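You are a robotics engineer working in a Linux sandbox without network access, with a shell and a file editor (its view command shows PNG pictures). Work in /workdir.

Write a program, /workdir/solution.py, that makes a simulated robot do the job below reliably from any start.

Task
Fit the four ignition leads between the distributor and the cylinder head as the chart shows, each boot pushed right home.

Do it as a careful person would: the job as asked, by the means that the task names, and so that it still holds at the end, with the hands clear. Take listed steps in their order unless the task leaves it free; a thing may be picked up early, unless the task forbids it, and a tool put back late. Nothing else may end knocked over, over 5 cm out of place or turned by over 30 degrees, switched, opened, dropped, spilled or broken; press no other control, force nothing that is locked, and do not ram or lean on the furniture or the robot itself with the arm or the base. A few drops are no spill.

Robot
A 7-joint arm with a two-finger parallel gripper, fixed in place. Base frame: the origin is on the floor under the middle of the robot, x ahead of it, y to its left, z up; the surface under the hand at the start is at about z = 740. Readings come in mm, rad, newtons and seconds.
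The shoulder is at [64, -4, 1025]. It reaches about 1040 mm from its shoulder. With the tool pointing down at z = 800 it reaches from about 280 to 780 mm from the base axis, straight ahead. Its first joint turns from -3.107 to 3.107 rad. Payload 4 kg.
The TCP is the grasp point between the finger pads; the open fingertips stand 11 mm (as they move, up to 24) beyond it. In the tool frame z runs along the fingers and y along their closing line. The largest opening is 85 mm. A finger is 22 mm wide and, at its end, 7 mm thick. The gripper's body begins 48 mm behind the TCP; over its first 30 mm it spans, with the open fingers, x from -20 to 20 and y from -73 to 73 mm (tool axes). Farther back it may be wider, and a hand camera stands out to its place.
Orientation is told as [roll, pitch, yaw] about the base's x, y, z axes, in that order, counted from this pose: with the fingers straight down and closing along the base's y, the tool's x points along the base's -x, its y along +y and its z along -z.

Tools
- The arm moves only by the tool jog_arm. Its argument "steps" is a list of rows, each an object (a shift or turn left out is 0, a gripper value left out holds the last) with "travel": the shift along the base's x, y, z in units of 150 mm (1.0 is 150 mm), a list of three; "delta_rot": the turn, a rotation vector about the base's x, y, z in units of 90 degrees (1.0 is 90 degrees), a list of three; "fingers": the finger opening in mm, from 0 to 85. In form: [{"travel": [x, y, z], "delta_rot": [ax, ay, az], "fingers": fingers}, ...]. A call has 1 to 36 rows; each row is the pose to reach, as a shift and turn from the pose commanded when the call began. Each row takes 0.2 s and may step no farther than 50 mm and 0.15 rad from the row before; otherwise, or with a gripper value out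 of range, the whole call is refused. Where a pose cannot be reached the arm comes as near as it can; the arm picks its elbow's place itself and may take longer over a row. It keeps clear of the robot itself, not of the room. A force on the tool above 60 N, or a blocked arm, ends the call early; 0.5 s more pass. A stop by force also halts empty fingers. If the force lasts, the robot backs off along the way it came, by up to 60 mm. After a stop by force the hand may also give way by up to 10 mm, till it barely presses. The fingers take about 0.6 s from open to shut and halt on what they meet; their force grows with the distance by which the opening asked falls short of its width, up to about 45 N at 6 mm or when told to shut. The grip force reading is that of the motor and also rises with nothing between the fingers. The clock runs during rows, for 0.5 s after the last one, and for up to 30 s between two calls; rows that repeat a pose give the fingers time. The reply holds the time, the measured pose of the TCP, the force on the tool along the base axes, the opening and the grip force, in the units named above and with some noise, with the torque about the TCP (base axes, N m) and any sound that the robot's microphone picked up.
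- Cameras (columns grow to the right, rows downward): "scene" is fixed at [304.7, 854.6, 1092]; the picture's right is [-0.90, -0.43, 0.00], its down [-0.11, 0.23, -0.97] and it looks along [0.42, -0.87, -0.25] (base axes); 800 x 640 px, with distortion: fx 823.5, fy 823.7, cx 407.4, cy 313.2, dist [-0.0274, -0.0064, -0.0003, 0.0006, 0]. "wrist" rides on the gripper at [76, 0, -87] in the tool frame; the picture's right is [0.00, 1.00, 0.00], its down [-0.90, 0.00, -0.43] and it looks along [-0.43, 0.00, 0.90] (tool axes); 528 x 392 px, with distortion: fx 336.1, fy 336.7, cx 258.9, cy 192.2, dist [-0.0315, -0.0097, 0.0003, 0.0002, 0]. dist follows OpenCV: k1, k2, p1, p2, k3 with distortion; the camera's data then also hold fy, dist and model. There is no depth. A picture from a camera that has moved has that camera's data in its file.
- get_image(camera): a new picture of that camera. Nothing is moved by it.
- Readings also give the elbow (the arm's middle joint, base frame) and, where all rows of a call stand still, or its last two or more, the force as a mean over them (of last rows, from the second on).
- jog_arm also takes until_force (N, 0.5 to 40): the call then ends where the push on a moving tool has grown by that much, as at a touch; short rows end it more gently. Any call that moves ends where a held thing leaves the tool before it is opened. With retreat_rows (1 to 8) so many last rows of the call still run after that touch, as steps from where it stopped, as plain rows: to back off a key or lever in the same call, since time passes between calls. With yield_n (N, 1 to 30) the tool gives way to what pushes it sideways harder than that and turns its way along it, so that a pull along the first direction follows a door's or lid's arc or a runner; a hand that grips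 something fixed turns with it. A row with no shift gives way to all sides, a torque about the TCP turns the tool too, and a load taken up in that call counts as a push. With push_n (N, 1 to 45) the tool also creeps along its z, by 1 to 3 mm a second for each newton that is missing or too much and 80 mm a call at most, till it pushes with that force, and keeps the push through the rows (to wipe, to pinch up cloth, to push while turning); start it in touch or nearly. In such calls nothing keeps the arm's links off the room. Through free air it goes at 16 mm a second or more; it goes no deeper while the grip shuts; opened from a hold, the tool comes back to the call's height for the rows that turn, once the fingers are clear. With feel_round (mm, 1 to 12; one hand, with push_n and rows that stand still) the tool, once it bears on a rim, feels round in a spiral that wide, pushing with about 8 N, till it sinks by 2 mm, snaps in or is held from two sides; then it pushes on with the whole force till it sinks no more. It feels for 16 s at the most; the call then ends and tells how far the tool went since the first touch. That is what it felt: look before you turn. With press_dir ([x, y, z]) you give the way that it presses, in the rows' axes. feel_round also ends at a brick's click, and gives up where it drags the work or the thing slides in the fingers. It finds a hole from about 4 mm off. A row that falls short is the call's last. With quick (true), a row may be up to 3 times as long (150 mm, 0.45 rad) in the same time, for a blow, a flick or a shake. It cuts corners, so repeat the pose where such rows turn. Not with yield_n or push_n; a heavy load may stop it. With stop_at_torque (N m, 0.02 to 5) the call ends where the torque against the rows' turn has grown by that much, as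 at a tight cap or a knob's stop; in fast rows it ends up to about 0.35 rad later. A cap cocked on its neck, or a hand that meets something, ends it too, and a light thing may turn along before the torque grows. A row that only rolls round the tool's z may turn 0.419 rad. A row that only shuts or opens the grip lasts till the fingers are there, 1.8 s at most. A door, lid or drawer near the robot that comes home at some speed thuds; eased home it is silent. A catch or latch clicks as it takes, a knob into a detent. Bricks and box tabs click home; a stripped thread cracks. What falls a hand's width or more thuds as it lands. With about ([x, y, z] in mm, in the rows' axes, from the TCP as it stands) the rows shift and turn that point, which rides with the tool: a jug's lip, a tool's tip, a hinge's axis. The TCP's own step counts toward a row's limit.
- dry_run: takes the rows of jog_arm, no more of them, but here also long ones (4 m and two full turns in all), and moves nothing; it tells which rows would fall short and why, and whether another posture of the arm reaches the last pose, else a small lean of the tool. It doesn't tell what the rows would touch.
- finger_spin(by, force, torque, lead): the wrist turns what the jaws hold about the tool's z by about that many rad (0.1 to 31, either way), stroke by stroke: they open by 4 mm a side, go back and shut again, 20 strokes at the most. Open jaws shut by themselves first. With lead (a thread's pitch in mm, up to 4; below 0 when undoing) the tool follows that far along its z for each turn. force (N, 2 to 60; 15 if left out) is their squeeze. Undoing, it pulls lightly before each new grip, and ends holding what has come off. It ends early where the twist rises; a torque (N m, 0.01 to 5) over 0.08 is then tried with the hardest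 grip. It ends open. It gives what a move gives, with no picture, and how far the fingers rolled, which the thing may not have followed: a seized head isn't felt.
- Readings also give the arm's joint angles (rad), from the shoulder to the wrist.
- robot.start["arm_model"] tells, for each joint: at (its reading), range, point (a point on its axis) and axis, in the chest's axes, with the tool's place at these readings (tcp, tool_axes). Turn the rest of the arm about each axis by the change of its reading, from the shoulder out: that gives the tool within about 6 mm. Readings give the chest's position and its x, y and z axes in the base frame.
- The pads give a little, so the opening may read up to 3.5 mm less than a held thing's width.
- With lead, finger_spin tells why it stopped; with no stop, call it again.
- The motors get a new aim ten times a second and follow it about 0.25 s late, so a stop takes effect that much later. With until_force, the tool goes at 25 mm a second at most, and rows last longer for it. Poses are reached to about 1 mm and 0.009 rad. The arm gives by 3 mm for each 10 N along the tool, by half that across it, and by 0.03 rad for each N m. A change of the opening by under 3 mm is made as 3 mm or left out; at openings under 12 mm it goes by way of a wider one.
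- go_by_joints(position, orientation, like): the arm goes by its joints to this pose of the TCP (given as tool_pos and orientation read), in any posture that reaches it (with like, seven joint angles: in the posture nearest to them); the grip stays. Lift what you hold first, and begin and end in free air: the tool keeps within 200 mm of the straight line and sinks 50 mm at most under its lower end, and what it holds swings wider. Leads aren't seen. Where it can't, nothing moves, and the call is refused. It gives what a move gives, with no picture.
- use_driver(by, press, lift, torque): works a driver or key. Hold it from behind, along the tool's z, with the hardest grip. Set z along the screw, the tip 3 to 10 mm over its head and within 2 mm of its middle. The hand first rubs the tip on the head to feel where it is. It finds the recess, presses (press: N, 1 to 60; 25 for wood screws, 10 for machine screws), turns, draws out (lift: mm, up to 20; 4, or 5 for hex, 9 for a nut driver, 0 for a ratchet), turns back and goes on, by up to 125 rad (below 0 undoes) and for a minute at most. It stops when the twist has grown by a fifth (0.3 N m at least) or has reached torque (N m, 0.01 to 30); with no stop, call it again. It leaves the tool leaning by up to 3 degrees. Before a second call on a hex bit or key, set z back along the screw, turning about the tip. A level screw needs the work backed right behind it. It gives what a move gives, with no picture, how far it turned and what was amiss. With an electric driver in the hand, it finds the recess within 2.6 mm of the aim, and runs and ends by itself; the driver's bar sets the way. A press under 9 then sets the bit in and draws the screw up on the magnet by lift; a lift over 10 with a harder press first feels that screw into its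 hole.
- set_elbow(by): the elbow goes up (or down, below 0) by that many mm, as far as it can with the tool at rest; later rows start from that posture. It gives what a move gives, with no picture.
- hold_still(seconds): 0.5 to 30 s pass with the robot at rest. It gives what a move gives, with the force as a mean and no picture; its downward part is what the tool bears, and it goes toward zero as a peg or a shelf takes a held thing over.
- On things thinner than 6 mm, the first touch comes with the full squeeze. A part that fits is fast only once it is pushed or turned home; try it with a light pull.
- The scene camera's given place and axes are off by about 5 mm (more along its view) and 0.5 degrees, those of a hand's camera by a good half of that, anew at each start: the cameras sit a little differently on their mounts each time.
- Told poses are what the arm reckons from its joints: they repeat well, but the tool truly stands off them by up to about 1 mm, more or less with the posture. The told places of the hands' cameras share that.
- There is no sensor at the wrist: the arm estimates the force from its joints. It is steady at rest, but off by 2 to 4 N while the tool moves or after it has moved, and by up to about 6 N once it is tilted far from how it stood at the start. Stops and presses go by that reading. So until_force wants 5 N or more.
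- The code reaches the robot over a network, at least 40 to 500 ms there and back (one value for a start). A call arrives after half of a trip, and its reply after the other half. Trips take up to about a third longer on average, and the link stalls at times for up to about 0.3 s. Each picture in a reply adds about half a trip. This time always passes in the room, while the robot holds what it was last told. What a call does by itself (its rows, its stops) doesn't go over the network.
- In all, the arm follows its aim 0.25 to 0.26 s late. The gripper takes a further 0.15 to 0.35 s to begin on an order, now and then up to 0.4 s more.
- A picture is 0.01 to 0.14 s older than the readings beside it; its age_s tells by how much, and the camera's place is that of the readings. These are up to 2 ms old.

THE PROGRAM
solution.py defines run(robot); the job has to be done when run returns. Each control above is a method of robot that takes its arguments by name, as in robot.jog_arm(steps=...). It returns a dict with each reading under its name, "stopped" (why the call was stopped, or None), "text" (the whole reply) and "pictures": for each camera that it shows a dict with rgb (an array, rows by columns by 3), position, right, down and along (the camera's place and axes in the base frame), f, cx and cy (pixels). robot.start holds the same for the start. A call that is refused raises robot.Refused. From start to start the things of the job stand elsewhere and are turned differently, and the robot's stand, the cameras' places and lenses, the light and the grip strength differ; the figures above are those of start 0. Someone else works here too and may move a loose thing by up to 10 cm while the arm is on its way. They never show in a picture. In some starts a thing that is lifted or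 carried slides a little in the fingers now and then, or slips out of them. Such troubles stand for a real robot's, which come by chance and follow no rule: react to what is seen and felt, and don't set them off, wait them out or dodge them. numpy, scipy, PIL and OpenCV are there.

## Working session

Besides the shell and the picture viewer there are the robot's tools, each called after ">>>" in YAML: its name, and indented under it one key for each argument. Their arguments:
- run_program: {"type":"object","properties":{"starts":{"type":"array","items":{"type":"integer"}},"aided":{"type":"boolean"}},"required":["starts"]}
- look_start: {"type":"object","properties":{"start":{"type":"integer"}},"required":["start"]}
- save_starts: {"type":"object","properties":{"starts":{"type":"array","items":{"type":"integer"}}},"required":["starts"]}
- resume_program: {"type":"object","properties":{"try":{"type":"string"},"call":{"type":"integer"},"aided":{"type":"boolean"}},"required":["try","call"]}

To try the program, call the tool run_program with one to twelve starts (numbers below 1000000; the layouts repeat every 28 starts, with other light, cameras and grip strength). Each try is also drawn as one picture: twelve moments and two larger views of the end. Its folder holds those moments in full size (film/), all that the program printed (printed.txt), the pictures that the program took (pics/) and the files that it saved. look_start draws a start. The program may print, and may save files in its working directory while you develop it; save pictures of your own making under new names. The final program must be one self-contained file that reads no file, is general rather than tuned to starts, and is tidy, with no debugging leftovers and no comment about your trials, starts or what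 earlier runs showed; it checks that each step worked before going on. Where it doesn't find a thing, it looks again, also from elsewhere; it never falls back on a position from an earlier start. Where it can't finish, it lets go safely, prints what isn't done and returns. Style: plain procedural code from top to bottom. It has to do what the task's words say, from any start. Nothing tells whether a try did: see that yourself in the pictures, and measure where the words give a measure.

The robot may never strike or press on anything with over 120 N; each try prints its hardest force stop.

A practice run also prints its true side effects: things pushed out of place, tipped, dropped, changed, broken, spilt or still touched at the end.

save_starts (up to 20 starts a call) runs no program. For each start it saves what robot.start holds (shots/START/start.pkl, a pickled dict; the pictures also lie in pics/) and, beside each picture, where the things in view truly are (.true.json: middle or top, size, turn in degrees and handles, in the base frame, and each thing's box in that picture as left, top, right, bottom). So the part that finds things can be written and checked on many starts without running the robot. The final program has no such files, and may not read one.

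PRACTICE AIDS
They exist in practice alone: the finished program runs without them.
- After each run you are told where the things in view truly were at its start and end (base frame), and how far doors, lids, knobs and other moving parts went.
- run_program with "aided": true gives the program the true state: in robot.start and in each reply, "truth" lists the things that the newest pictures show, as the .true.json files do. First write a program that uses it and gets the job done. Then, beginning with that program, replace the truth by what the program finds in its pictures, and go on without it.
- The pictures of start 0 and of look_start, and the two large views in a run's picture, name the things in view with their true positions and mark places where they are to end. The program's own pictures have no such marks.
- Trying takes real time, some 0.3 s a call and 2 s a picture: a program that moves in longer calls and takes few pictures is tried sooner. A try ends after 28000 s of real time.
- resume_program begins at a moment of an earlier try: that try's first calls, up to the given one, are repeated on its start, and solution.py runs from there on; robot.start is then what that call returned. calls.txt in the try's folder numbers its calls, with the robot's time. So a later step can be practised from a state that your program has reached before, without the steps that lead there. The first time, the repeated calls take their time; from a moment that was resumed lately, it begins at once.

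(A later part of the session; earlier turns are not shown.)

```bash
cd /workdir && cat s/4plan.py
```

```text
# ---------------------------------------------------------------- planning a grip and its way to a socket

def make_hold(slant, flipped, bite):
    """A boot in the tool frame, `slant` degrees off the fingers, whose corners reach `bite` past its axis.

    The hand leans off the boot toward `out`. The camera is on the pin's side, or on the cable's if `flipped`.
    """
    s, c = np.sin(np.radians(slant)), np.cos(np.radians(slant))
    mirror = np.array([-1 if flipped else 1, 1, 1])
    d, out = np.array([s, 0, c]) * mirror, np.array([c, 0, -s]) * mirror
    return {'at': (11 * s + 24 * c + 3.5) * d + (bite - 11 * c - 24 * s) * out, 'd': d, 'out': out,
            'back': unit(out - UP), 'kind': (slant, flipped, bite)}


def hold_pose(hold, at, d, out):
    """The tool's pose that puts the held boot at `at`, pointing along `d`, with the hand leaning toward `out`."""
    def axes(d, out):
        side = unit(np.cross(d, out))
        return np.stack([d, side, np.cross(d, side)], 1)
    R = axes(d, out) @ axes(hold['d'], hold['out']).T
    return at - R @ hold['at'], R


def backed(pose, hold, distance, lift=0.0):
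    """The pose with the fingers drawn off the boot."""
    return pose[0] + distance * pose[1] @ hold['back'] + lift * UP, pose[1]


def stance_costs(poses, hold, width, balls):
    """For poses at a boot: the cost of what the open hand meets there and on its way off; infinite if barred."""
    p, R = stacked(poses)
    cost = np.where(within_reach(p, R), 0.0, np.inf)
    for distance, lift, weight in ((0, 0, 1.0), (15, 0, 0.4), (30, 0, 0.3), (45, 0, 0.3), (45, 35, 0.3), (45, 70, 0.3)):
        ok = np.isfinite(cost)
        if ok.any():
            there = backed((p[ok], R[ok]), hold, distance, lift)
            cost[ok] += np.where(hand_room(*there, width) > 0, weight * touch_cost(*there, width, balls), np.inf)
    return cost


def grips_on(boot, kinds):
    """The ways to grip a boot, each with its cost; `kinds` lists (slant, flipped, cost)."""
    at, d = boot['at'], boot['d']
    top = unit(UP - d[2] * d + 1e-6 * across(d)[0])
    balls = clutter(S['boots'], [boot])
    own = np.column_stack([boot['cable'], np.tile((2.0, 0.3), (len(boot['cable']), 1))])
    grips = []
    for slant, flipped, dislike in kinds:
        for bite, shallow in ((11.0, 0.0), (6.3, 0.4), (4.5, 1.5)):
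            hold = make_hold(slant, flipped, bite)
            poses = [hold_pose(hold, at, d, turned(d * np.radians(roll)) @ top) for roll in range(-180, 180, 20)]
            for width, narrow in ((AJAR, 0.0), (AJAR - 7, 0.8)):
                costs = stance_costs(poses, hold, width, balls) + touch_cost(*stacked(poses), width, own, jaws=False)
                grips += [{'boot': boot, 'hold': hold, 'pose': pose, 'width': width, 'cost': cost + dislike + shallow + narrow}
                          for pose, cost in zip(poses, costs) if np.isfinite(cost)]
                poses = [pose for pose, cost in zip(poses, costs) if cost > 0.8]
                if not poses:
                    break
    return grips


def righting(grip):
    """The turn that points the gripped boot down, and the bearing toward which the hand then leans."""
    swing = turn_onto(grip['boot']['d'], -UP)
    return swing, bearing(turned(swing) @ grip['pose'][1] @ grip['hold']['out'])


def droop_bearing(grip):
    """The bearing toward which the cable will hang once the boot is righted: off the hand, toward its own curl."""
    boot = grip['boot']
    side = across(boot['d'])[0]
    side = side if (boot['cable'][:20] - boot['at']).mean(0) @ side > 0 else -side
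    return bearing(turned(righting(grip)[0]) @ (0.8 * side - 0.6 * UP))


def landing_spots(name, balls):
    """Places on the bench, beside the engine, for the free end of the lead in a socket, and their costs."""
    side = np.sign(SOCKETS[name][1])
    angles = np.arange(55, 121, 5)
    spots = S['sockets'][name] + 205 * np.array([heading(S['yaw'] + side * angle) for angle in angles])
    spots[:, 2] = BENCH_Z
    room = length(spots[:, None, :2] - balls[:, :2]).min(1, initial=99)
    walls = np.min([solid_gap(spots + 35 * heading(a) + 10 * UP) for a in range(0, 360, 45)], 0) < 9
    return spots, ((angles - 80) / 40) ** 2 + 1.5 * ramp(room, 45, 10) + 3 * walls


def first_end_options(grip, name, lean, landing):
    """For a lead that is loose at both ends: (cost, turn about the vertical, where to be as the free end lands)."""
    about = wrap(lean - grip['lean'])
    droop = grip['droop'] + about
    spots, costs = landing
    costs = costs + (wrap(bearing(spots - S['sockets'][name]) - droop) / 45) ** 2
    best = np.argmin(costs)
    return [(costs[best] + abs(turn) / 600, turn, spots[best] - 152 * heading(droop))
            for turn in (about, about - 360 * np.sign(about)) if abs(turn) < 290]


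def first_end_way(grip, name, about, out):
    """Lifts the lead clear, turns it, and comes down so that its free end trails away from the socket."""
    boot, hold, (p, R) = grip['boot'], grip['hold'], grip['pose']
    swing = righting(grip)[0]
    steep = min(np.linspace(0, 1, 11), key=lambda share: (turned(share * swing) @ R)[2, 2])
    socket = S['sockets'][name]
    over = (boot['at'] + boot['cable'].mean(0)) / 2
    stops = [(boot['at'] + 30 * UP, 0, 0), (boot['at'] + 90 * UP + 0.3 * (over - boot['at']), 0, 0),
             ((*over[:2], BENCH_Z + 300), steep, 0), ((*out[:2], BENCH_Z + 300), steep, about),
             ((*out[:2], BENCH_Z + 270), 1, about), ((*out[:2], BENCH_Z + 125), 1, about),
             (socket + 45 * UP, 1, about), (socket + HOVER * UP, 1, about)]
    axes = [spin(turn) @ turned(share * swing) @ R for _, share, turn in stops]
    way = [(np.array(at) - A @ hold['at'], A) for (at, _, _), A in zip(stops, axes)]
    return way[:2] + [drawn_in(*pose) for pose in way[2:5]] + way[5:]


def second_end_options(grip, name, lean):
    """For a lead that is fitted at one end: (cost, turn about the vertical, swing about the fitted end)."""
    root = grip['boot']['mate']['at']
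    sweep = wrap(bearing(S['sockets'][name] - root) - bearing(grip['boot']['at'] - root))
    twist = wrap(lean - grip['lean'] - 2 * sweep)
    return [((t / 130) ** 2, 2 * sweep + t, sweep) for t in (twist, twist - 360 * np.sign(twist)) if abs(t) < 240]


def second_end_way(grip, name, about, sweep, height, radius, beyond):
    """Swings the boot round the lead's fitted end, at a height and radius, to above its socket."""
    boot, hold, (p, R) = grip['boot'], grip['hold'], grip['pose']
    root, socket, swing = boot['mate']['at'], S['sockets'][name], righting(grip)[0]
    marks = (0, 0.3, 0.75, 1)
    radii = (length((boot['at'] - root)[:2]), radius, radius, length((socket - root)[:2]))
    heights = (boot['at'][2] + 20, socket[2] + height, socket[2] + height, socket[2] + 35)
    bearings = bearing(boot['at'] - root) + np.array([0, 0.1 * sweep, sweep + np.sign(sweep) * beyond, sweep])
    way = []
    for s in (0, 0.15, 0.3, 0.41, 0.52, 0.64, 0.75, 0.88, 1):
        at = root + np.interp(s, marks, radii) * heading(np.interp(s, marks, bearings))
        at[2] = np.interp(s, marks, heights)
        A = spin(about * ramp(s, 0.1, 0.8)) @ turned(swing * ramp(s, 0, 0.9)) @ R
        way.append((at - A @ hold['at'], A))
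    return way + [(socket + HOVER * UP - A @ hold['at'], A)]


def carry_cost(grip, way, balls):
    """The cost of what the hand and the held boot meet along a way; infinite if it is solid or the cable is too short."""
    hold, mate = grip['hold'], grip['boot']['mate']
    p, R = stacked(between(way, 12, 0.15))
    boot = p[:, None] + (hold['at'] + np.arange(10, -41, -10)[:, None] * hold['d']) @ R.transpose(0, 2, 1)
    taut = 0
    if mate is not None and mate['socket']:
        chord = boot[:, -1] - tail(mate)
        bends = np.arccos(np.clip([unit(chord) @ UP, (unit(chord) * (R @ hold['d'])).sum(1)], -1, 1))
        needed = length(chord) + 20 * (bends - np.sin(bends)).sum(0)
        if needed.max() > max(CABLE - 15, needed[0] + 3):
            return np.inf
        taut = ramp(needed[len(needed) // 4:].max(), CABLE - 50, CABLE - 15)
    if solid_gap(boot[:-3]).min() < 10 or hand_room(p[::2], R[::2], SHUT).min() < 3:
        return np.inf
    gap = length(boot[:, :, None] - balls[:, :3]).min(1) - balls[:, 3]
    return taut + 0.3 * (touch_cost(p, R, SHUT, balls).sum() + (ramp(gap, 18, 6) @ balls[:, 4]).sum())


def best_way(grip, name, about, swing, balls):
    """The cheapest way for a gripped boot to above a socket, and its cost."""
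    mate = grip['boot']['mate']
    if mate is None or not mate['socket']:
        way = first_end_way(grip, name, about, swing)
        return way, carry_cost(grip, way, balls)
    best = (None, np.inf)
    for extra, shape in enumerate(((45, 150, 0), (70, 130, 0), (100, 130, 0), (125, 130, 0), (125, 100, 15), (150, 100, 15), (170, 75, 25))):
        if best[1] > 0.1 * extra + 0.1:
            way = second_end_way(grip, name, about, swing, *shape)
            cost = carry_cost(grip, way, balls) + 0.1 * extra
            if cost < best[1]:
                best = (way, cost)
    return best


def pinned_cost(boot):
    """The cost of lifting a lead that has another lying over it."""
    above = clutter(S['boots'], [boot, boot['mate']] if boot['mate'] is not None else [boot])[:, None, :3] - boot['cable']
    return 2.0 * ((length(above[..., :2]) < 5) & (above[..., 2] > 1)).any()


def plan_fit(boots, name, limit):
    """The cheapest plan to take one of the boots to a socket: its grip, way and starting posture; None if over `limit`."""
    kinds = [(25, False, 0.1), (35, False, 0.0), (45, False, 0.0), (55, False, 0.3), (65, False, 0.6),
             (75, True, 0.5), (90, True, 1.0)]
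    leans = np.arange(0, 360, 15) + S['yaw']
    options = []
    for boot in boots:
        second = boot['mate'] is not None and boot['mate']['socket']
        balls = clutter(S['boots'], [boot] if second or boot['mate'] is None else [boot, boot['mate']])
        pinned = 0 if second else pinned_cost(boot)
        landing, at_socket = landing_spots(name, balls), {}
        for grip in grips_on(boot, kinds):
            hold = grip['hold']
            grip.update(lean=righting(grip)[1], droop=droop_bearing(grip))
            if hold['kind'] not in at_socket:
                poses = [hold_pose(hold, S['sockets'][name], -UP, heading(lean)) for lean in leans]
                at_socket[hold['kind']] = stance_costs(poses, hold, AJAR, balls)
            for lean, cost in zip(leans, at_socket[hold['kind']] + grip['cost'] + pinned):
                if cost < limit:
                    turns = second_end_options(grip, name, lean) if second else first_end_options(grip, name, lean, landing)
                    options += [(cost + more, about, swing, grip, balls) for more, about, swing in turns]
    options.sort(key=lambda option: option[0])
    plan, tried = None, {}
    for cost, about, swing, grip, balls in options:
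        if cost > limit or sum(tried.values()) > (40 if plan else 250):
            break
        if tried.get(id(grip), 0) >= 8:
            continue
        tried[id(grip)] = tried.get(id(grip), 0) + 1
        way, carrying = best_way(grip, name, about, swing, balls)
        if cost + carrying > limit:
            continue
        hold, home = grip['hold'], (way[-1][0] - HOVER * UP, way[-1][1])
        posture, strain = way_cost([backed(grip['pose'], hold, 45, 35), grip['pose']] + way + [home, backed(home, hold, 45, 35)])
        if cost + carrying + strain < limit:
            plan = dict(grip, way=way, posture=posture, cost=cost + carrying + strain)
            plan['info'] = 'kind %s w %d grip %.2f static %.2f carry %.2f strain %.2f about %.0f swing %s lean %.0f' % (hold['kind'], grip['width'], grip['cost'], cost, carrying, strain, about, np.round(swing), (righting(grip)[1] + about) % 360)  #D
            limit = plan['cost'] - 0.15
    log('plan', name, len(options), sum(tried.values()), plan and (plan['info'], plan['boot']['at'], plan['posture']))  #D
    return plan
```

```bash
cd /workdir && cat s/5job.py; cat w/lg.sh; cat sub.py; cat build.py; cat w/o.py; cat w/sv.py
```

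```text
# ---------------------------------------------------------------- looking round

def true_err(at, d):  #D
    T = [t for t in S.get('truth') or [] if 'boot' in t['name']]  #D
    if not T: return ''  #D
    c = at - 13 * d; t = min(T, key=lambda t: length(np.array(t['centre']) - c))  #D
    tilt = np.degrees(np.arccos(-d[2]))  #D
    return 'ERR %s tilt %.0f/%s yaw %.0f/%s' % (c - t['centre'], tilt, t.get('tilt'), (bearing(d) + 90) % 180, t.get('yaw'))  #D
#D
#D
def locate_engine(robot):
    """Finds the distributor and the head, then measures their sockets and the camera's mount from close by."""
    p, R, _, _ = arm_poses(np.array([[0.0, 0.0, 0.0, 1.35, 0.0, 0.9, 0.0]]))
    down = turned(turn_onto(R[0] @ LENS_AXES[:, 2], -UP)) @ R[0]
    for x, y in ((540, 0), (540, 150), (540, -150), (430, 0), (620, 0)):
        angles = Rotation.from_matrix(down @ FINGERS_DOWN).as_euler('xyz')
        S['reply'] = robot.go_by_joints(position=[x, y, BENCH_Z + 320], orientation=angles.tolist(), like=REST_POSTURE.tolist())
        S['calls'] = S.get('calls', 0) + 1  #D
        views = [take_view(robot)]
        score, S['origin'], S['yaw'] = find_engine(views[0])
        log('engine', score, S['origin'], S['yaw'], posture_now())  #D
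        if score > 0.55:
            for eye, rolls in (((20, -100, 250), (60,)), ((-20, 0, 280), (0,)), ((20, 100, 250), (-60,))):
                views.append(look(robot, on_bench(*eye), on_bench(60, 0, 60), rolls))
            if calibrate([v for v in views if v], S['origin'], S['yaw']):
                return True
    return False


def survey(robot, side=0):
    """Looks over the whole bench, or over the engine and one side of it, and notes the boots and cables."""
    stations = [(x, y) for x, y in zip((-60, 100, -70, 110, -70, 100, -60), np.linspace(-310, 310, 7)) if y * side > -150]
    if (pose_now()[0] - S['origin']) @ heading(S['yaw'] + 90) > 0 if side == 0 else side < 0:
        stations.reverse()
    set_fingers(robot, WIDE)
    views = [look(robot, on_bench(x, y, 410), on_bench(45 + 0.2 * x, 0.9 * y)) for x, y in stations]
    t0 = time.process_time()  #D
    S['boots'] = read_bench([v for v in views if v])
    log('survey', [v['n'] for v in views if v], '%.1fs' % (time.process_time() - t0))  #D
    for i, b in enumerate(S['boots']): log('  ', i, b['socket'], b['at'] - S['origin'], b['d'], '%.2f' % b.get('score', 1), len(b['cable']), '%.2f' % b.get('link', -1), [j for j, o in enumerate(S['boots']) if o is b['mate']], true_err(b['at'], b['d']))  #D


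def measure_boot(robot, boot, near):
    """Looks at a boot closely from two sides and corrects its pose; gives the views, or None if it isn't there."""
    target = middle(boot)
    choices = []
    for rise in np.radians((35, 50, 65)):
        for about in range(0, 360, 30):
            back = np.cos(rise) * heading(about) + np.sin(rise) * UP
            if solid_gap(target + np.arange(25, 200, 8.0)[:, None] * back).min() > 12:
                Q, cost = eye_postures(target + 215 * back, target, near, range(0, 360, 30))
                if len(Q):
                    choices.append((Q[np.argmin(cost)], cost.min(), np.cross(back, boot['d'])))
    pairs = [(a, b) for a in choices for b in choices if a is not b]
    if not pairs:
        return None
    pair = min(pairs, key=lambda c: c[0][1] + 1.05 * c[1][1] - 8 * min(length(np.cross(c[0][2], c[1][2])), 0.8))
    views = [take_view(robot) for q, _, _ in pair if travel(robot, q)]
    at, d = fit_boot(views, boot['at'], boot['d'], (6.0, 0.3))
    score = boot_score(views, at[None], d[None])[0]  #D
    log('measure', [v['n'] for v in views], 'q %.2f' % length(np.cross(pair[0][2], pair[1][2])), at - boot['at'], d - boot['d'], '%.2f' % score, at, d, true_err(at, d))  #D
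    if len(views) < 2 or min(outline_match(v, at, d) for v in views) < 0.3:
        return None
    boot['at'], boot['d'] = at, d
    return views


# ---------------------------------------------------------------- fitting one boot

def pick(robot, plan, views):
    """Grips the planned boot; gives its place in the hand, or None with the hand open and drawn back."""
    boot, hold, pose = plan['boot'], plan['hold'], plan['pose']
    stage = backed(pose, hold, 45, 35)
    set_fingers(robot, plan['width'])
    if not travel(robot, plan['posture']):
        return None
    if move(robot, [backed(pose, hold, 45), backed(pose, hold, 22)], step=15):
        view = take_view(robot)
        at, d = fit_boot(views + [view], boot['at'], boot['d'], (3.0, 0.1), (2.5, 1.5))
        log('pre', view['n'], at - boot['at'], d - boot['d'], boot_score([view], at[None], d[None], 0.01), true_err(at, d))  #D
        if outline_match(view, at, d) > 0.35:
            pose = hold_pose(hold, at, d, pose[1] @ hold['out'])
            gap = (pose[0] + hand_model(plan['width'])[0] @ pose[1].T)[:, 2].min() - BENCH_Z
            deep = backed(pose, hold, 0, -gap - 0.8) if gap < 2.5 else pose
            arrived = move(robot, [backed(pose, hold, 3)], step=5, until_force=8) and move(robot, [deep] * 2)
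            log('at', arrived, pose_now()[0] - pose[0], force_now())  #D
            if arrived:
                set_fingers(robot, 0)
                log('shut', S['reply']['grip_width'], S['reply']['gripper_force'], pose_now()[0] - pose[0], force_now())  #D
                if holding():
                    p, R = pose_now()
                    return dict(hold, at=(at - p) @ R * (1, 0, 1), d=unit(d @ R * (1, 0, 1)))
    set_fingers(robot, plan['width'])
    move(robot, [backed(pose, hold, 45), stage], step=15)
    return None


def outline_match(view, at, d):
    """The share of a boot's outline that lies on clear edges in a view."""
    gap, clear = rough_edges(view, *boot_outline(view, at, d), 2.5)
    log('   match %.2f' % (clear * (np.abs(gap) < 2)).mean())  #D
    return (clear * (np.abs(gap) < 2)).mean()


def holding():
    return SHUT - 3 < S['reply']['grip_width'] < SHUT + 2.5


def seen_in_hand(robot, hold):
    """The held boot's shoulder and direction in the tool frame, as a fresh view shows them."""
    view = take_view(robot)
    p, R = pose_now()
    at, d = fit_boot([view], p + R @ hold['at'], R @ hold['d'], (3.0, 0.03), (5.0, 3.0, 1.5))
    log('hand', view['n'], (at - p) @ R - hold['at'], d @ R - hold['d'], S['reply']['grip_width'], true_err(p + R @ hold['at'], R @ hold['d']))  #D
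    return (at - p) @ R, d @ R


def shoulder_height(hold, name):
    p, R = pose_now()
    return (p + R @ hold['at'] - S['sockets'][name])[2]


def ease_off(robot, rest):
    """Takes the load off the held boot."""
    for _ in range(6):
        push = force_now() - rest
        if length(push) < 4:
            break
        nudge(robot, np.clip(push * (0.2, 0.2, 0.4), -10, 10))


def press(robot, hold, name):
    """Pushes the boot straight down, giving way sideways; tells whether it went 'home', met the 'rim' or 'stuck'."""
    nudge(robot, -3 * UP)
    rest, shift, outcome = force_now(), np.zeros(3), 'stuck'
    for _ in range(30):
        push = force_now() - rest
        shift = np.r_[0.2 * push[:2] + 0.5 * shift[:2], -3.0] if push[2] > 2 else -3.0 * UP
        reply = nudge(robot, shift)
        push, height = force_now() - rest, shoulder_height(hold, name)
        log('   push', shift, push, 'sh', pose_now()[0] + pose_now()[1] @ hold['at'] - S['sockets'][name])  #D
        if 'snap' in (reply.get('heard') or ''):
            outcome = 'home'
        elif push[2] > 20 and height > 9.5:
            outcome = 'rim'
        if outcome != 'stuck' or push[2] > 49 or height < -6 or reply['stopped']:
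            break
    if outcome == 'home':
        nudge(robot, shift)
    ease_off(robot, rest)
    log('press', name, outcome, force_now() - rest)  #D
    return outcome


def tipped(hold, degrees):
    """The hold with the boot turned between the pads, its pin toward the hand."""
    swing = turned(np.radians(degrees) * unit(np.cross(hold['d'], hold['out'])))
    return dict(hold, at=hold['at'] + BODY / 2 * (swing @ hold['d'] - hold['d']), d=swing @ hold['d'])


def plug_in(robot, hold, name):
    """Sets the held boot over its socket and presses it home, trying round the spot if it meets the rim."""
    lean = unit(pose_now()[1] @ hold['out'] * (1, 1, 0))
    for tilt, aside in ((0, 0), (5, 0), (-5, 0), (10, 0), (-10, 0), (0, 2.5), (0, -2.5), (15, 0)):
        guess = tipped(hold, tilt)
        hover = hold_pose(guess, S['sockets'][name] + aside * np.cross(UP, lean) + HOVER * UP, -UP, lean)
        move(robot, [hover] * 2, step=6)
        outcome = press(robot, guess, name)
        if outcome == 'home':
            return True
        move(robot, [hover] * 2, step=6)
    return False


def let_go(robot, hold):
    """Opens the fingers, draws them off the boot and lifts the hand clear."""
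    pose = pose_now()
    set_fingers(robot, AJAR)
    move(robot, [backed(pose, hold, 25)], step=8)
    view = take_view(robot)
    move(robot, [backed(pose, hold, 45), backed(pose, hold, 45, 70)], step=15)
    travel(robot, raised(posture_now(), max(BENCH_Z + 270 - pose_now()[0][2], 10)))
    return view


def free_end(root):
    """The loose boot at the other end of the lead that is fitted in socket `root`."""
    fitted = next(b for b in S['boots'] if b['socket'] == root)
    return [b for b in S['boots'] if b['mate'] is fitted and not b['socket']]


def fit_boot_in(robot, name, root):
    """One try to fit socket `name`, with the lead that is in socket `root` or else with a loose one."""
    survey(robot, np.sign(SOCKETS[root][1]) if root else 0)
    boots = free_end(root) if root else [b for b in S['boots'] if not b['socket'] and not (b['mate'] and b['mate']['socket'])]
    t0 = time.process_time()  #D
    plan = plan_fit(boots, name, 12)
    log('planned in %.1f' % (time.process_time() - t0))  #D
    views = plan and measure_boot(robot, plan['boot'], plan['posture'])
    plan = views and plan_fit([plan['boot']], name, 14)
    hold = plan and pick(robot, plan, views)
    if not hold:
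        return False
    before = seen_in_hand(robot, hold)
    move(robot, plan['way'], step=16, turn=0.1)
    if not holding():
        let_go(robot, hold)
        return False
    after = seen_in_hand(robot, hold)
    robot.get_image(camera='scene'); S['calls'] += 1  #D
    if length(after[0] - before[0]) > 1:
        hold = dict(hold, at=hold['at'] + after[0] - before[0], d=unit(hold['d'] + after[1] - before[1]))
    done = plug_in(robot, hold, name)
    if not done:
        move(robot, plan['way'][::-1] + [backed(plan['pose'], hold, 0, 4)], step=16, turn=0.1)
    view = let_go(robot, hold)
    if done:
        at, d = fit_boot([view], S['sockets'][name], -UP, (2.0, 0.02))  #D
        log('seated', view['n'], at - S['sockets'][name], true_err(S['sockets'][name], -UP))  #D
        S['fitted'].append(name)
    robot.get_image(camera='scene'); S['calls'] += 1  #D
    return done


def run(robot):
    S.update(reply=robot.start, arm=read_arm(robot.start), mount=np.zeros(6), hands={}, boots=[], fitted=[])
    if not locate_engine(robot):
        print('Not done: the distributor and the head were not found.')
        return
    chart = {'A': '1', 'B': '3', 'C': '4', 'D': '2'}
    for letter in 'ADBC':
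        for name, root in ((letter, None), (chart[letter], letter)):
            log('=====', name)  #D
            if not any(fit_boot_in(robot, name, root) for _ in range(2)):
                print(f'Not done: socket {name} has no lead.')
                return
    print('fitted', S['fitted'])
#!/bin/bash
# lg.sh run_start : brief log
grep -vE "   push|^ *[0-9]+ +[0-9.]+    [0-9]+ (None|[A-D1-4]) |match|planned in|routes|gbj off|eye drawn" /workdir/runs/$1/log.txt | sed -E "s/, array\(\[[^]]*\]\)\)$//; s/array//; s/  +/ /g" | cut -c1-${2:-200}
def sub(f,a,b):
    f='/workdir/s/'+f; s=open(f).read(); assert s.count(a)==1,(f,a,s.count(a)); open(f,'w').write(s.replace(a,b))
def redef(f,name,new):
    """replace a whole top-level function"""
    import re
    f='/workdir/s/'+f; s=open(f).read()
    m=re.search(r'^def %s\(.*?(?=^\n\n(def |# ---)|\Z)'%name,s,re.S|re.M); assert m,name
    end=m.end(); body=s[m.start():end]
    tail='\n\n' if end==len(s) and body.endswith('\n\n\n') else ''
    if not new.strip(): s=s[:m.start()]+s[end:].lstrip('\n')
    else: s=s[:m.start()]+new.strip('\n')+'\n'+tail+s[end:]
    open(f,'w').write(s)
import glob,sys,re
src=''.join(open(f).read() for f in sorted(glob.glob('/workdir/s/[0-9]*.py')))
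if 'final' in sys.argv:
    src=''.join(l for l in src.splitlines(True) if not l.rstrip().endswith('#D'))
compile(src,'solution.py','exec')
open('/workdir/solution.py','w').write(src)
print(len(src.splitlines()),'lines')
import json,sys,glob,os
exec(compile(''.join(open(f).read() for f in sorted(glob.glob('/workdir/s/[0-9]*.py'))),'/workdir/solution.py','exec'))
def log(*a): print(*a)
def load(f):
    f=f[:-4] if f.endswith('.png') else f
    c=json.load(open(f+'.json'))
    for k in ('position','right','down','along','dist'): c[k]=np.array(c[k],float)
    c['rgb']=cv2.imread(f+'.png')[:,:,::-1].astype(np.float32)
    return c
def prep(v,width):
    v=remount(v,S['mount']); v['maps']=classify(v,width); v['ridge']=cable_ridge(v['maps']); return v
class Run:
    def __init__(s,name):
        s.dir=glob.glob('/workdir/runs/'+name)[0]; s.meta=[None]
        with open(s.dir+'/meta.pkl','rb') as f:
            while 1:
                try: s.meta.append(pickle.load(f))
                except EOFError: break
        s.files=sorted(glob.glob(s.dir+'/pics/*_wrist.png'),key=lambda f:int(os.path.basename(f).split('_')[0]))
    def state(s,n):
        S.update(s.meta[n]); S.setdefault('hands',{})
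    def view(s,n):
        s.state(n); v=prep(load(s.files[n]),S['reply']['grip_width']); v['n']=n; return v
def draw(v,boots=(),k=1.2,maps=False):
    im=(v['maps'][...,:3]*255).astype(np.uint8) if maps else v['rgb'].astype(np.uint8)
    im=cv2.resize(im,None,fx=k,fy=k,interpolation=cv2.INTER_CUBIC)
    for i,b in enumerate(boots):
        for u in (project(v,boot_outline(v,b['at'],b['d'])[0])+.5)*k:
            if np.abs(u).max()<5000: cv2.circle(im,tuple(int(a) for a in u),0 if k<2 else 1,(0,255,0),-1)
        if 'cable' in b:
            cv2.polylines(im,[((project(v,b['cable'])+.5)*k).astype(np.int32)],False,[(255,255,0),(255,0,255),(255,255,255),(255,128,0)][i%4],1)
            u=(project(v,b['at'])+.5)*k
            if np.abs(u).max()<5000: cv2.putText(im,str(i),(int(u[0])+8,int(u[1])),0,.5,(0,255,0),1)
    cv2.putText(im,str(v.get('n','')),(4,16),0,.6,(255,255,0),2)
    return im[:,:,::-1]
def grid(ims,cols,out='/workdir/w/a.png'):
    ims=list(ims)
    while len(ims)%cols: ims.append(np.zeros_like(ims[0]))
    cv2.imwrite(out,np.vstack([np.hstack(ims[k:k+cols]) for k in range(0,len(ims),cols)]))
exec(open('/workdir/w/o.py').read())
r=Run(sys.argv[1]); ns=range(int(sys.argv[2]),int(sys.argv[3])+1)
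views=[r.view(n) for n in ns]
t=time.time(); S['boots']=B=read_bench(views); print('t',time.time()-t)
for i, b in enumerate(B): log('  ', i, b['socket'], b['at'] - S['origin'], b['d'], '%.2f' % b.get('score', 1), len(b['cable']), '%.2f' % b.get('link', -1), [j for j, o in enumerate(B) if o is b['mate']], true_err(b['at'],b['d']))
grid([draw(v,B if 'raw' not in sys.argv else (),1.15 if len(views)<7 else .9,maps='maps' in sys.argv) for v in views],3 if len(views)<7 else 4)
```

```bash
cd /workdir && w/lg.sh 010_start15 170 | tail -32; echo; tail -22 runs/010_start15/log.txt | cut -c1-200
```

```text
294 530.3 ===== B
309 562.3 survey [53, 54, 55, 56, 57, 58, 59] 2.5s
309 562.3 plan B 100 5 ('kind (65, False, 6.3) w 28 grip 1.00 static 4.84 carry 0.00 strain 0.04 about -155 swing [575. -74. 740.] lean 225', ([830.88, 308.09, 746.71])
317 585.2 measure [60, 61] q 0.80 [ 0.35 -0.03 0.14] [ 0. -0.01 0.01] 0.95 [831.23 308.05 746.84] [ 0.94 0.33 -0. ] ERR [-0.05 0.8 -0.1 ] tilt 90/90 yaw 109/109.0
317 585.2 plan B 28 5 ('kind (65, False, 6.3) w 28 grip 1.00 static 4.84 carry 0.00 strain 0.04 about -154 swing [575. -74. 740.] lean 225', ([831.23, 308.05, 746.84])
321 592.8 pre 62 [ 0.11 -0. 0.08] [ 0. -0. -0.] [0.74] ERR [ 0.05 0.8 -0.02] tilt 90/90 yaw 109/109.0
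323 596.4 at True [-0.12 0.04 -1.34] [ 1.1 -0.4 1.2]
324 598.0 shut 14.8 45.1 [-0.62 0.14 -0.44] [ 2.3 -0.2 1.6]
325 598.0 hand 63 [-0.21 -0.05 -0.12] [ 0. 0. -0.] 14.8 ERR [-0.04 0.08 -0.02] tilt 90/90 yaw 109/109.0
326 606.8 jog: None thud [0.5 0.8 0.4]
329 618.8 hand 64 [-0.66 0.07 -0.38] [ 0. 0. -0.] 14.8 ERR [ 0.89 0.48 -0.79] tilt 0/6 yaw 11/-113.0
346 641.3 jog: None snap [ 1.9 0.2 34.7]
352 649.6 press B home [3.4 1.2 1.3]
357 657.9 seated 65 [-0.09 0.07 0.31] ERR [-1.01 -0.05 0.25] tilt 0/2 yaw 90/-113.0
358 657.9 ===== 3
370 682.9 survey [66, 67, 68, 69, 70] 2.2s
370 682.9 plan 3 63 7 ('kind (35, False, 6.3) w 28 grip 0.40 static 0.79 carry 0.00 strain 0.10 about -32 swing 25.0 lean 255', ([817.26, -23.79, 752.26])
376 701.5 measure [71, 72] q 0.61 [0.24 0.01 0.66] [0.01 0. 0. ] 0.99 [817.5 -23.78 752.93] [ 0.36 -0.47 -0.8 ] ERR [-0.2 0.39 0.36] tilt 37/38 yaw 37/111.0
376 701.5 plan 3 67 7 ('kind (35, False, 6.3) w 28 grip 0.40 static 0.80 carry 0.00 strain 0.10 about -32 swing 25.0 lean 255', ([817.5 , -23.78, 752.93])
380 709.7 pre 73 [ 0.14 -0.11 -0.21] [ 0. 0. -0.] [0.29] ERR [-0.07 0.27 0.15] tilt 37/38 yaw 37/111.0
382 713.4 at True [-0.59 0.54 -0.29] [1.1 0. 0.9]
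383 715.1 shut 15.8 45.5 [-0.59 0.34 -0.19] [ 1.1 -0.1 0.9]
384 715.1 hand 74 [ 0.11 -0.18 0.07] [-0. -0. 0.] 15.8 ERR [-0.47 0.12 0.06] tilt 37/38 yaw 37/110.0
386 721.4 hand 75 [0.47 0.16 0.3 ] [-0. -0. 0.] 14.8 ERR [ 0.28 -0.24 0.62] tilt 0/2 yaw 165/97.0
401 741.1 jog: None snap [ 3.6 -0.6 24.5]
408 750.5 press 3 home [1.9 0.5 2.3]
413 758.2 seated 76 [ 0.15 -0.04 0. ] ERR [-0.22 -0.43 0.21] tilt 0/1 yaw 90/97.0
414 758.2 ===== C
429 788.7 survey [77, 78, 79, 80, 81, 82, 83] 2.5s
429 788.7 plan C 36 24 None
443 817.4 survey [84, 85, 86, 87, 88, 89, 90] 2.4s
443 817.4 plan C 49 32 None

429  788.7    1 1 [129.11 101.54  62.21] [-0. -0. -1.] 1.00 51 0.29 [0] ERR [-0.82 -0.43  0.21] tilt 0/2 yaw 90/-96.0
429  788.7    2 D [-27.92  28.08  56.25] [-0. -0. -1.] 1.00 52 -1.00 [8] ERR [1.16 0.11 0.25] tilt 0/2 yaw 90/125.0
429  788.7    3 2 [128.91  33.54  62.21] [-0. -0. -1.] 1.00 39 -1.00 [] ERR [-0.02 -0.43  0.21] tilt 0/1 yaw 90/-5.0
429  788.7    4 B [ 27.92 -28.08  56.25] [-0. -0. -1.] 1.00 51 0.30 [5] ERR [ 0.99 -0.05  0.25] tilt 0/2 yaw 90/-116.0
429  788.7    5 3 [128.7  -34.46  62.21] [-0. -0. -1.] 1.00 51 0.30 [4] ERR [-0.22 -0.43  0.21] tilt 0/1 yaw 90/97.0
429  788.7    6 None [-33.23 142.97   6.12] [-0.97  0.23 -0.01] 0.93 51 0.37 [7] ERR [-0.5   1.06 -0.81] tilt 90/90 yaw 77/77.0
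429  788.7    7 None [235.01  52.02   5.69] [ 0.91 -0.42 -0.05] 0.59 51 0.37 [6] ERR [-0.7   0.51 -0.69] tilt 87/90 yaw 65/65.0
429  788.7    8 None [164.1   58.12  80.9 ] [ 0.55  0.24 -0.8 ] 0.00 52 -1.00 [2] ERR [27.97 21.01 16.26] tilt 37/1 yaw 114/-5.0
429  788.7 plan C 36 24 None
429  788.7 planned in 1.9
443  817.4 survey [84, 85, 86, 87, 88, 89, 90] 2.4s
443  817.4    0 A [28.08 27.92 56.25] [-0. -0. -1.] 1.00 51 0.29 [1] ERR [-0.84  0.95  0.25] tilt 0/2 yaw 90/-127.0
443  817.4    1 1 [129.11 101.54  62.21] [-0. -0. -1.] 1.00 51 0.29 [0] ERR [-0.82 -0.43  0.21] tilt 0/2 yaw 90/-96.0
443  817.4    2 D [-27.92  28.08  56.25] [-0. -0. -1.] 1.00 51 -1.00 [8] ERR [1.16 0.11 0.25] tilt 0/2 yaw 90/125.0
443  817.4    3 2 [128.91  33.54  62.21] [-0. -0. -1.] 1.00 38 -1.00 [] ERR [-0.02 -0.43  0.21] tilt 0/1 yaw 90/-5.0
443  817.4    4 B [ 27.92 -28.08  56.25] [-0. -0. -1.] 1.00 51 0.30 [5] ERR [ 0.99 -0.05  0.25] tilt 0/2 yaw 90/-116.0
443  817.4    5 3 [128.7  -34.46  62.21] [-0. -0. -1.] 1.00 51 0.30 [4] ERR [-0.22 -0.43  0.21] tilt 0/1 yaw 90/97.0
443  817.4    6 None [-33.12 143.13   5.97] [-0.97  0.23 -0.02] 0.92 51 0.36 [7] ERR [-0.39  1.2  -0.8 ] tilt 89/90 yaw 77/77.0
443  817.4    7 None [235.19  52.2    5.83] [ 0.91 -0.41 -0.04] 0.59 51 0.36 [6] ERR [-0.57  0.58 -0.6 ] tilt 88/90 yaw 66/65.0
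443  817.4    8 None [162.7   59.    84.18] [ 0.67  0.22 -0.71] 0.01 51 -1.00 [2] ERR [25.06 22.11 18.38] tilt 45/1 yaw 109/-5.0
443  817.4 plan C 49 32 None
443  817.4 planned in 2.3
```

```bash
cd /workdir && w/lg.sh 010_start18 150 | grep -vE "jog: None|pre |at True|shut"; tail -12 runs/010_start18/log.txt | cut -c1-200
```

```text
 2 8.6 engine 0.86180854 [496. -91. 740.] 0.0 [-0.01 0.12 -0.01 1.78 0.01 0.8 0. ]
 4 12.4 no view [ 476. -91. 1020.] [556. -91. 800.]
 6 16.3 calib [-1.16 0.57 -0.18 0.67 1.94 -1.32 -0.14 0.48 -2.1 -0.02 0.07 0.04 -0.25] 20 20
 6 16.3 ===== A
 20 38.7 survey [4, 5, 6, 7, 8, 9, 10] 3.4s
 20 38.7 plan A 372 6 ('kind (55, False, 6.3) w 28 grip 0.70 static 1.33 carry 0.00 strain 0.08 about 69 swing [505. 24. 740.] lean 270', ([ 433.13, -
 26 63.0 measure [11, 12] q 0.80 [-2.97 -1.07 -0.72] [-0. 0. 0.01] 0.90 [ 430.15 -427.63 746.34] [-0.94 -0.35 0.01] ERR [-1.69 -1.03 -0.8 ] tilt 91/90
 26 63.0 plan A 62 6 ('kind (55, False, 4.5) w 28 grip 1.80 static 2.43 carry 0.00 strain 0.08 about 69 swing [505. 24. 740.] lean 270', ([ 430.15, -4
 34 74.2 hand 14 [-0.43 0.04 -0.24] [ 0. -0. -0.] 14.8 ERR [-2.6 -1.28 -0.67] tilt 90/90 yaw 110/111.0
 37 91.1 short [-1.36 -0. -2.07] [0. 0. 0.] [-0.57 1.02 0.12 1.38 -0.8 1.53 -0.53]
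 38 91.1 hand 15 [-0.88 -0.26 -0.48] [ 0. -0. -0.] 14.8 ERR [-0.51 0.9 -2.22] tilt 0/1 yaw 24/112.0
 49 101.3 press A rim [3. 1.1 1.9]
 71 123.4 press A stuck [3.2 1.5 0.9]
 72 125.0 short [-2.36 -0.37 -0.49] [-0. 0. 0.] [-0.6 1.07 0.09 1.34 -0.81 1.59 -0.53]
 83 136.2 press A rim [-1.3 0.3 -0.3]
104 157.5 press A stuck [ 3.4 1.7 -0.2]
116 170.6 press A rim [0.4 0.1 0.1]
126 180.9 press A rim [ 0.4 -0.8 1.2]
137 192.1 press A rim [0.4 1.1 1.4]
164 219.7 press A stuck [2. 2.9 1.8]
165 221.2 short [-1.36 -3.88 -1.59] [-0.01 0. -0. ] [-0.68 1.19 0.02 1.24 -0.83 1.7 -0.53]
190 273.8 survey [17, 18, 19, 20, 21, 22, 23] 3.2s
190 273.8 plan A 601 6 ('kind (45, False, 6.3) w 28 grip 0.40 static 0.57 carry 0.00 strain 0.94 about -73 swing [517. -4. 740.] lean 300', ([679.33, 
196 288.6 measure [24, 25] q 0.87 [ 1.96 -0.52 0.27] [0. 0. 0.03] 0.90 [681.28 230.17 745.89] [ 0.97 0.23 -0.02] ERR [ 1.64 0.14 -0.84] tilt 89/90 yaw
196 288.6 plan A 149 10 ('kind (35, False, 4.5) w 28 grip 1.50 static 1.67 carry 0.00 strain 0.52 about -73 swing [517. -4. 740.] lean 300', ([681.28,
205 306.3 hand 27 [0.35 0.68 0.2 ] [ 0. 0. -0.] 14.8 ERR [ 1.17 0.88 -1.48] tilt 89/91 yaw 103/104.0
208 319.6 hand 28 [0.83 0.31 0.48] [ 0.01 0. -0. ] 14.8 ERR [-0.45 1.53 -1.18] tilt 1/1 yaw 21/-38.0
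219 329.9 press A rim [1.3 0.7 3.2]
220 331.1 short [-1.46 -0.5 -1.95] [-0. 0.01 -0. ] [-0.85 1.33 -1.31 1.17 -2.48 -1.61 1.85]
240 351.0 press A home [3.1 0.9 1. ]
242 354.0 short [-2.73 0.49 0.75] [-0. 0.01 -0. ] [-0.84 1.39 -1.31 1.03 -2.5 -1.71 1.94]
245 357.4 seated 29 [-0.5 -0.34 -0.13] ERR [ 0.87 0.47 -1.7 ] tilt 0/2 yaw 90/-38.0
246 357.4 ===== 1
257 375.7 survey [30, 31, 32, 33, 34] 2.0s
257 375.7 plan 1 1849 3 ('kind (35, False, 11.0) w 28 grip 0.00 static 0.00 carry 0.00 strain 0.08 about -58 swing -31.0 lean 90', ([607.32, 134.48, 7
264 395.0 measure [35, 36] q 0.79 [-1.16 -0.95 1.46] [-0.01 -0.04 -0.02] 0.96 [606.17 133.53 752.2 ] [ 0.18 0.43 -0.88] ERR [ 0.78 -0.07 -1.31] tilt 2
264 395.0 plan 1 1856 5 ('kind (35, False, 11.0) w 28 grip 0.00 static 0.00 carry 0.00 strain 0.08 about -57 swing -31.0 lean 90', ([606.17, 133.53, 7
272 405.1 hand 38 [0.18 0.14 0.1 ] [-0. 0. 0.] 15.2 ERR [ 1.1 0.64 -1.03] tilt 28/29 yaw 157/-147.0
274 409.6 hand 39 [0.12 0.39 0.07] [-0. 0. 0.] 15.2 ERR [-0.3 0.16 -1.03] tilt 0/1 yaw 122/160.0
296 430.8 press 1 home [2.2 0. 0.4]
301 436.7 seated 40 [-1.34 -0.22 0.42] ERR [ 0.96 -0.52 -1.96] tilt 0/1 yaw 90/160.0
302 436.7 ===== D
317 459.6 survey [41, 42, 43, 44, 45, 46, 47] 2.9s
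317 459.6 plan D 360 1 ('kind (45, False, 6.3) w 28 grip 0.40 static 0.75 carry 0.00 strain 0.09 about 77 swing [444. 11. 740.] lean 285', ([ 438.7 , 
321 475.6 measure [48, 49] q 0.80 [-2.41 -0.98 -1.31] [-0. 0.01 -0.01] 0.96 [ 436.29 -427.97 746.71] [-0.89 -0.46 0. ] ERR [-1.14 -1.04 -1.35] tilt 90
321 475.6 plan D 146 1 ('kind (45, False, 6.3) w 28 grip 0.40 static 0.75 carry 0.00 strain 0.08 about 78 swing [444. 11. 740.] lean 285', ([ 436.29, 
329 485.2 hand 51 [-0.17 0.25 -0.09] [ 0. 0. -0.] 15.2 ERR [-1.94 -0.87 -1.75] tilt 90/90 yaw 118/117.0
332 500.9 hand 52 [-0.51 -0.18 -0.29] [ 0. -0. -0.] 15.2 ERR [-0.48 1.75 -2.1 ] tilt 0/0 yaw 42/124.0
343 511.1 press D rim [1.5 0.7 1.5]
365 533.3 press D home [2.8 0.6 1.5]
367 536.2 short [-3.33 -1.99 -0.2 ] [-0. 0.01 -0. ] [-0.63 1.01 -0.03 1.33 -0.49 1.53 -0.49]
370 539.9 seated 53 [-1.07 -0.19 0.35] ERR [ 0.87 -0.51 -1.7 ] tilt 0/0 yaw 90/126.0
371 539.9 ===== 2
382 558.6 survey [54, 55, 56, 57, 58] 2.5s
382 558.6 plan 2 1422 41 ('kind (35, False, 11.0) w 28 grip 0.00 static 0.00 carry 2.80 strain 0.04 about -103 swing -49.0 lean 285', ([606.38, 109.64
386 572.4 measure [59, 60] q 0.85 [-0.84 -0.86 1.69] [-0.02 0.02 -0. ] 0.97 [605.55 108.78 751.32] [ 0.38 0.45 -0.81] ERR [-0.38 -1.14 -2.2 ] tilt 36/
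386 572.4 plan 2 1497 41 ('kind (35, False, 11.0) w 28 grip 0.00 static 0.00 carry 2.80 strain 0.04 about -105 swing -49.0 lean 285', ([605.55, 108.78
396 585.6 hand 62 [0.45 0.25 0.25] [ 0. 0. -0.] 15.2 ERR [ 0.11 0.41 -1.69] tilt 36/37 yaw 140/9.0
399 594.7 hand 63 [0.62 0.56 0.34] [ 0. 0. -0.] 15.6 ERR [-0.34 0.71 -1.11] tilt 0/0 yaw 32/-89.0
412 606.9 press 2 rim [ 1.2 -0.1 2.3]
413 608.1 short [-2.53 -0.65 -2.92] [0. 0.01 0. ] [-0.34 1.07 0.1 0.9 -0.55 1.59 -0.8 ]
435 630.0 press 2 home [ 3.8 -0.5 0.6]
437 632.8 short [-3.57 -0.42 -1.74] [ 0. 0.01 -0. ] [-0.41 1.17 0.07 0.76 -0.57 1.69 -0.79]
440 636.1 seated 64 [-0.56 -0.49 -0.86] ERR [ 0.94 0.48 -1.96] tilt 0/2 yaw 90/-93.0
441 636.1 ===== B
456 661.5 survey [65, 66, 67, 68, 69, 70, 71] 2.2s
456 661.5 plan B 81 2 ('kind (55, False, 4.5) w 28 grip 1.80 static 2.76 carry 0.00 strain 0.09 about 22 swing [ 487. -236. 740.] lean 210', ([ 438.75
463 675.4 measure [72, 73] q 0.84 [-2.38 -0.79 1.6 ] [-0. 0.02 -0.03] 0.96 [ 436.37 -313.81 747.31] [-0.99 -0.11 0.01] ERR [-1.71 -1.35 0.22] tilt 90/
463 675.4 plan B 50 2 ('kind (55, False, 6.3) w 28 grip 0.70 static 1.66 carry 0.00 strain 0.08 about 24 swing [ 487. -236. 740.] lean 210', ([ 436.37
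471 686.0 hand 75 [-0.01 -0.16 -0.01] [ 0. -0. -0.] 14.8 ERR [-2.21 0.15 -1.18] tilt 90/90 yaw 96/96.0
474 698.5 hand 76 [-0.23 -0.11 -0.12] [ 0. 0. -0.] 14.8 ERR [ 2.05 1.42 -1.67] tilt 0/1 yaw 110/52.0
483 706.9 press B rim [ 0.8 -1.3 3.4]
484 708.1 short [-1.91 -0.92 -1.93] [-0. 0. 0.] [-0.69 0.77 0.23 2.23 -1.67 1.1 -0.21]
507 731.0 press B home [3.3 0.4 0.8]
512 737.2 seated 77 [-0.3 0.58 0.77] ERR [ 0.85 -0.53 -1.7 ] tilt 0/1 yaw 90/52.0
513 737.2 ===== 3
515 741.4 refused ^^^^^^^^^^^^^^^^^^^^^^^^^^^^^^^^^^^^^^^^^^^^^^^^^^^^^^^^^^^^
 ~~~~~~~~~~~~^^
Refused: it found no way there; nothing moved
 [-0.68 0.01 -0.1 2.28 -0.64 0.85 -0.46] [-0.71 -0.3 -0.75 2.3 -0.03 0.4 -0.35]
525 757.1 survey [78, 79, 80, 81, 82] 2.2s
525 757.1 plan 3 858 4 ('kind (45, False, 11.0) w 28 grip 0.00 static 0.08 carry 0.00 strain 0.20 about 69 swing 53.0 lean 270', ([ 645.4 , -302.67, 7
531 771.8 measure [83, 84] q 0.73 [ 0.04 -0.22 0.05] [-0. -0.01 0.01] 0.81 [ 645.44 -302.89 752.12] [ 0.09 -0.51 -0.86] ERR [ 0.25 -0.25 -1.76] tilt 3
531 771.8 plan 3 878 4 ('kind (45, False, 11.0) w 28 grip 0.00 static 0.08 carry 0.00 strain 0.19 about 70 swing 53.0 lean 270', ([ 645.44, -302.89, 7
541 787.2 hand 86 [-0.01 0.05 -0. ] [-0. 0. 0.] 16.0 ERR [ 0.32 -0.39 -2. ] tilt 31/31 yaw 11/-116.0
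543 793.3 hand 87 [-0.54 -0.03 -0.3 ] [-0. -0. 0.] 16.0 ERR [-0.28 0.74 -2.11] tilt 0/0 yaw 55/-42.0
562 811.4 press 3 home [ 3.3 -0.2 1. ]
564 814.3 short [-2.22 -0.29 -1.73] [0. 0. 0.] [-0.52 1.19 0.23 0.81 -0.82 1.71 -0.79]
567 817.7 seated 88 [-1.44 0.18 0.54] ERR [ 0.92 -0.52 -1.96] tilt 0/1 yaw 90/-42.0
568 817.7 ===== C
587 847.8 survey [89, 90, 91, 92, 93, 94, 95] 2.6s
587 847.8 plan C 28 18 None
601 869.6 survey [96, 97, 98, 99, 100, 101, 102] 2.2s
601 869.6 plan C 0 0 None
587  847.8 planned in 1.2
601  869.6 survey [96, 97, 98, 99, 100, 101, 102] 2.2s
601  869.6    0 A [28.01 27.99 54.3 ] [-0. -0. -1.] 1.00 51 0.35 [1] ERR [ 0.87  0.47 -1.7 ] tilt 0/2 yaw 90/-40.0
601  869.6    1 1 [129.1  102.    60.04] [-0. -0. -1.] 1.00 51 0.35 [0] ERR [ 0.96 -0.52 -1.96] tilt 0/1 yaw 90/161.0
601  869.6    2 D [-27.99  28.01  54.3 ] [-0. -0. -1.] 1.00 51 0.32 [3] ERR [ 0.87 -0.51 -1.7 ] tilt 0/1 yaw 90/126.0
601  869.6    3 2 [129.08  34.    60.04] [-0. -0. -1.] 1.00 51 0.32 [2] ERR [ 0.94  0.48 -1.96] tilt 0/2 yaw 90/-93.0
601  869.6    4 B [ 27.99 -28.01  54.3 ] [-0. -0. -1.] 1.00 51 0.29 [5] ERR [ 0.85 -0.53 -1.7 ] tilt 0/1 yaw 90/51.0
601  869.6    5 3 [129.06 -34.    60.04] [-0. -0. -1.] 1.00 51 0.29 [4] ERR [ 0.92 -0.52 -1.96] tilt 0/1 yaw 90/-42.0
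601  869.6    6 None [-37.21 168.58   4.31] [-0.95  0.31  0.01] 0.98 51 0.34 [7] ERR [ 1.03  0.09 -2.84] tilt 91/90 yaw 72/72.0
601  869.6    7 None [229.08  62.41   3.95] [ 0.88 -0.47 -0.01] 0.56 51 0.34 [6] ERR [ 0.45 -0.03 -2.91] tilt 89/90 yaw 62/62.0
601  869.6 plan C 0 0 None
601  869.6 planned in 0.2
```

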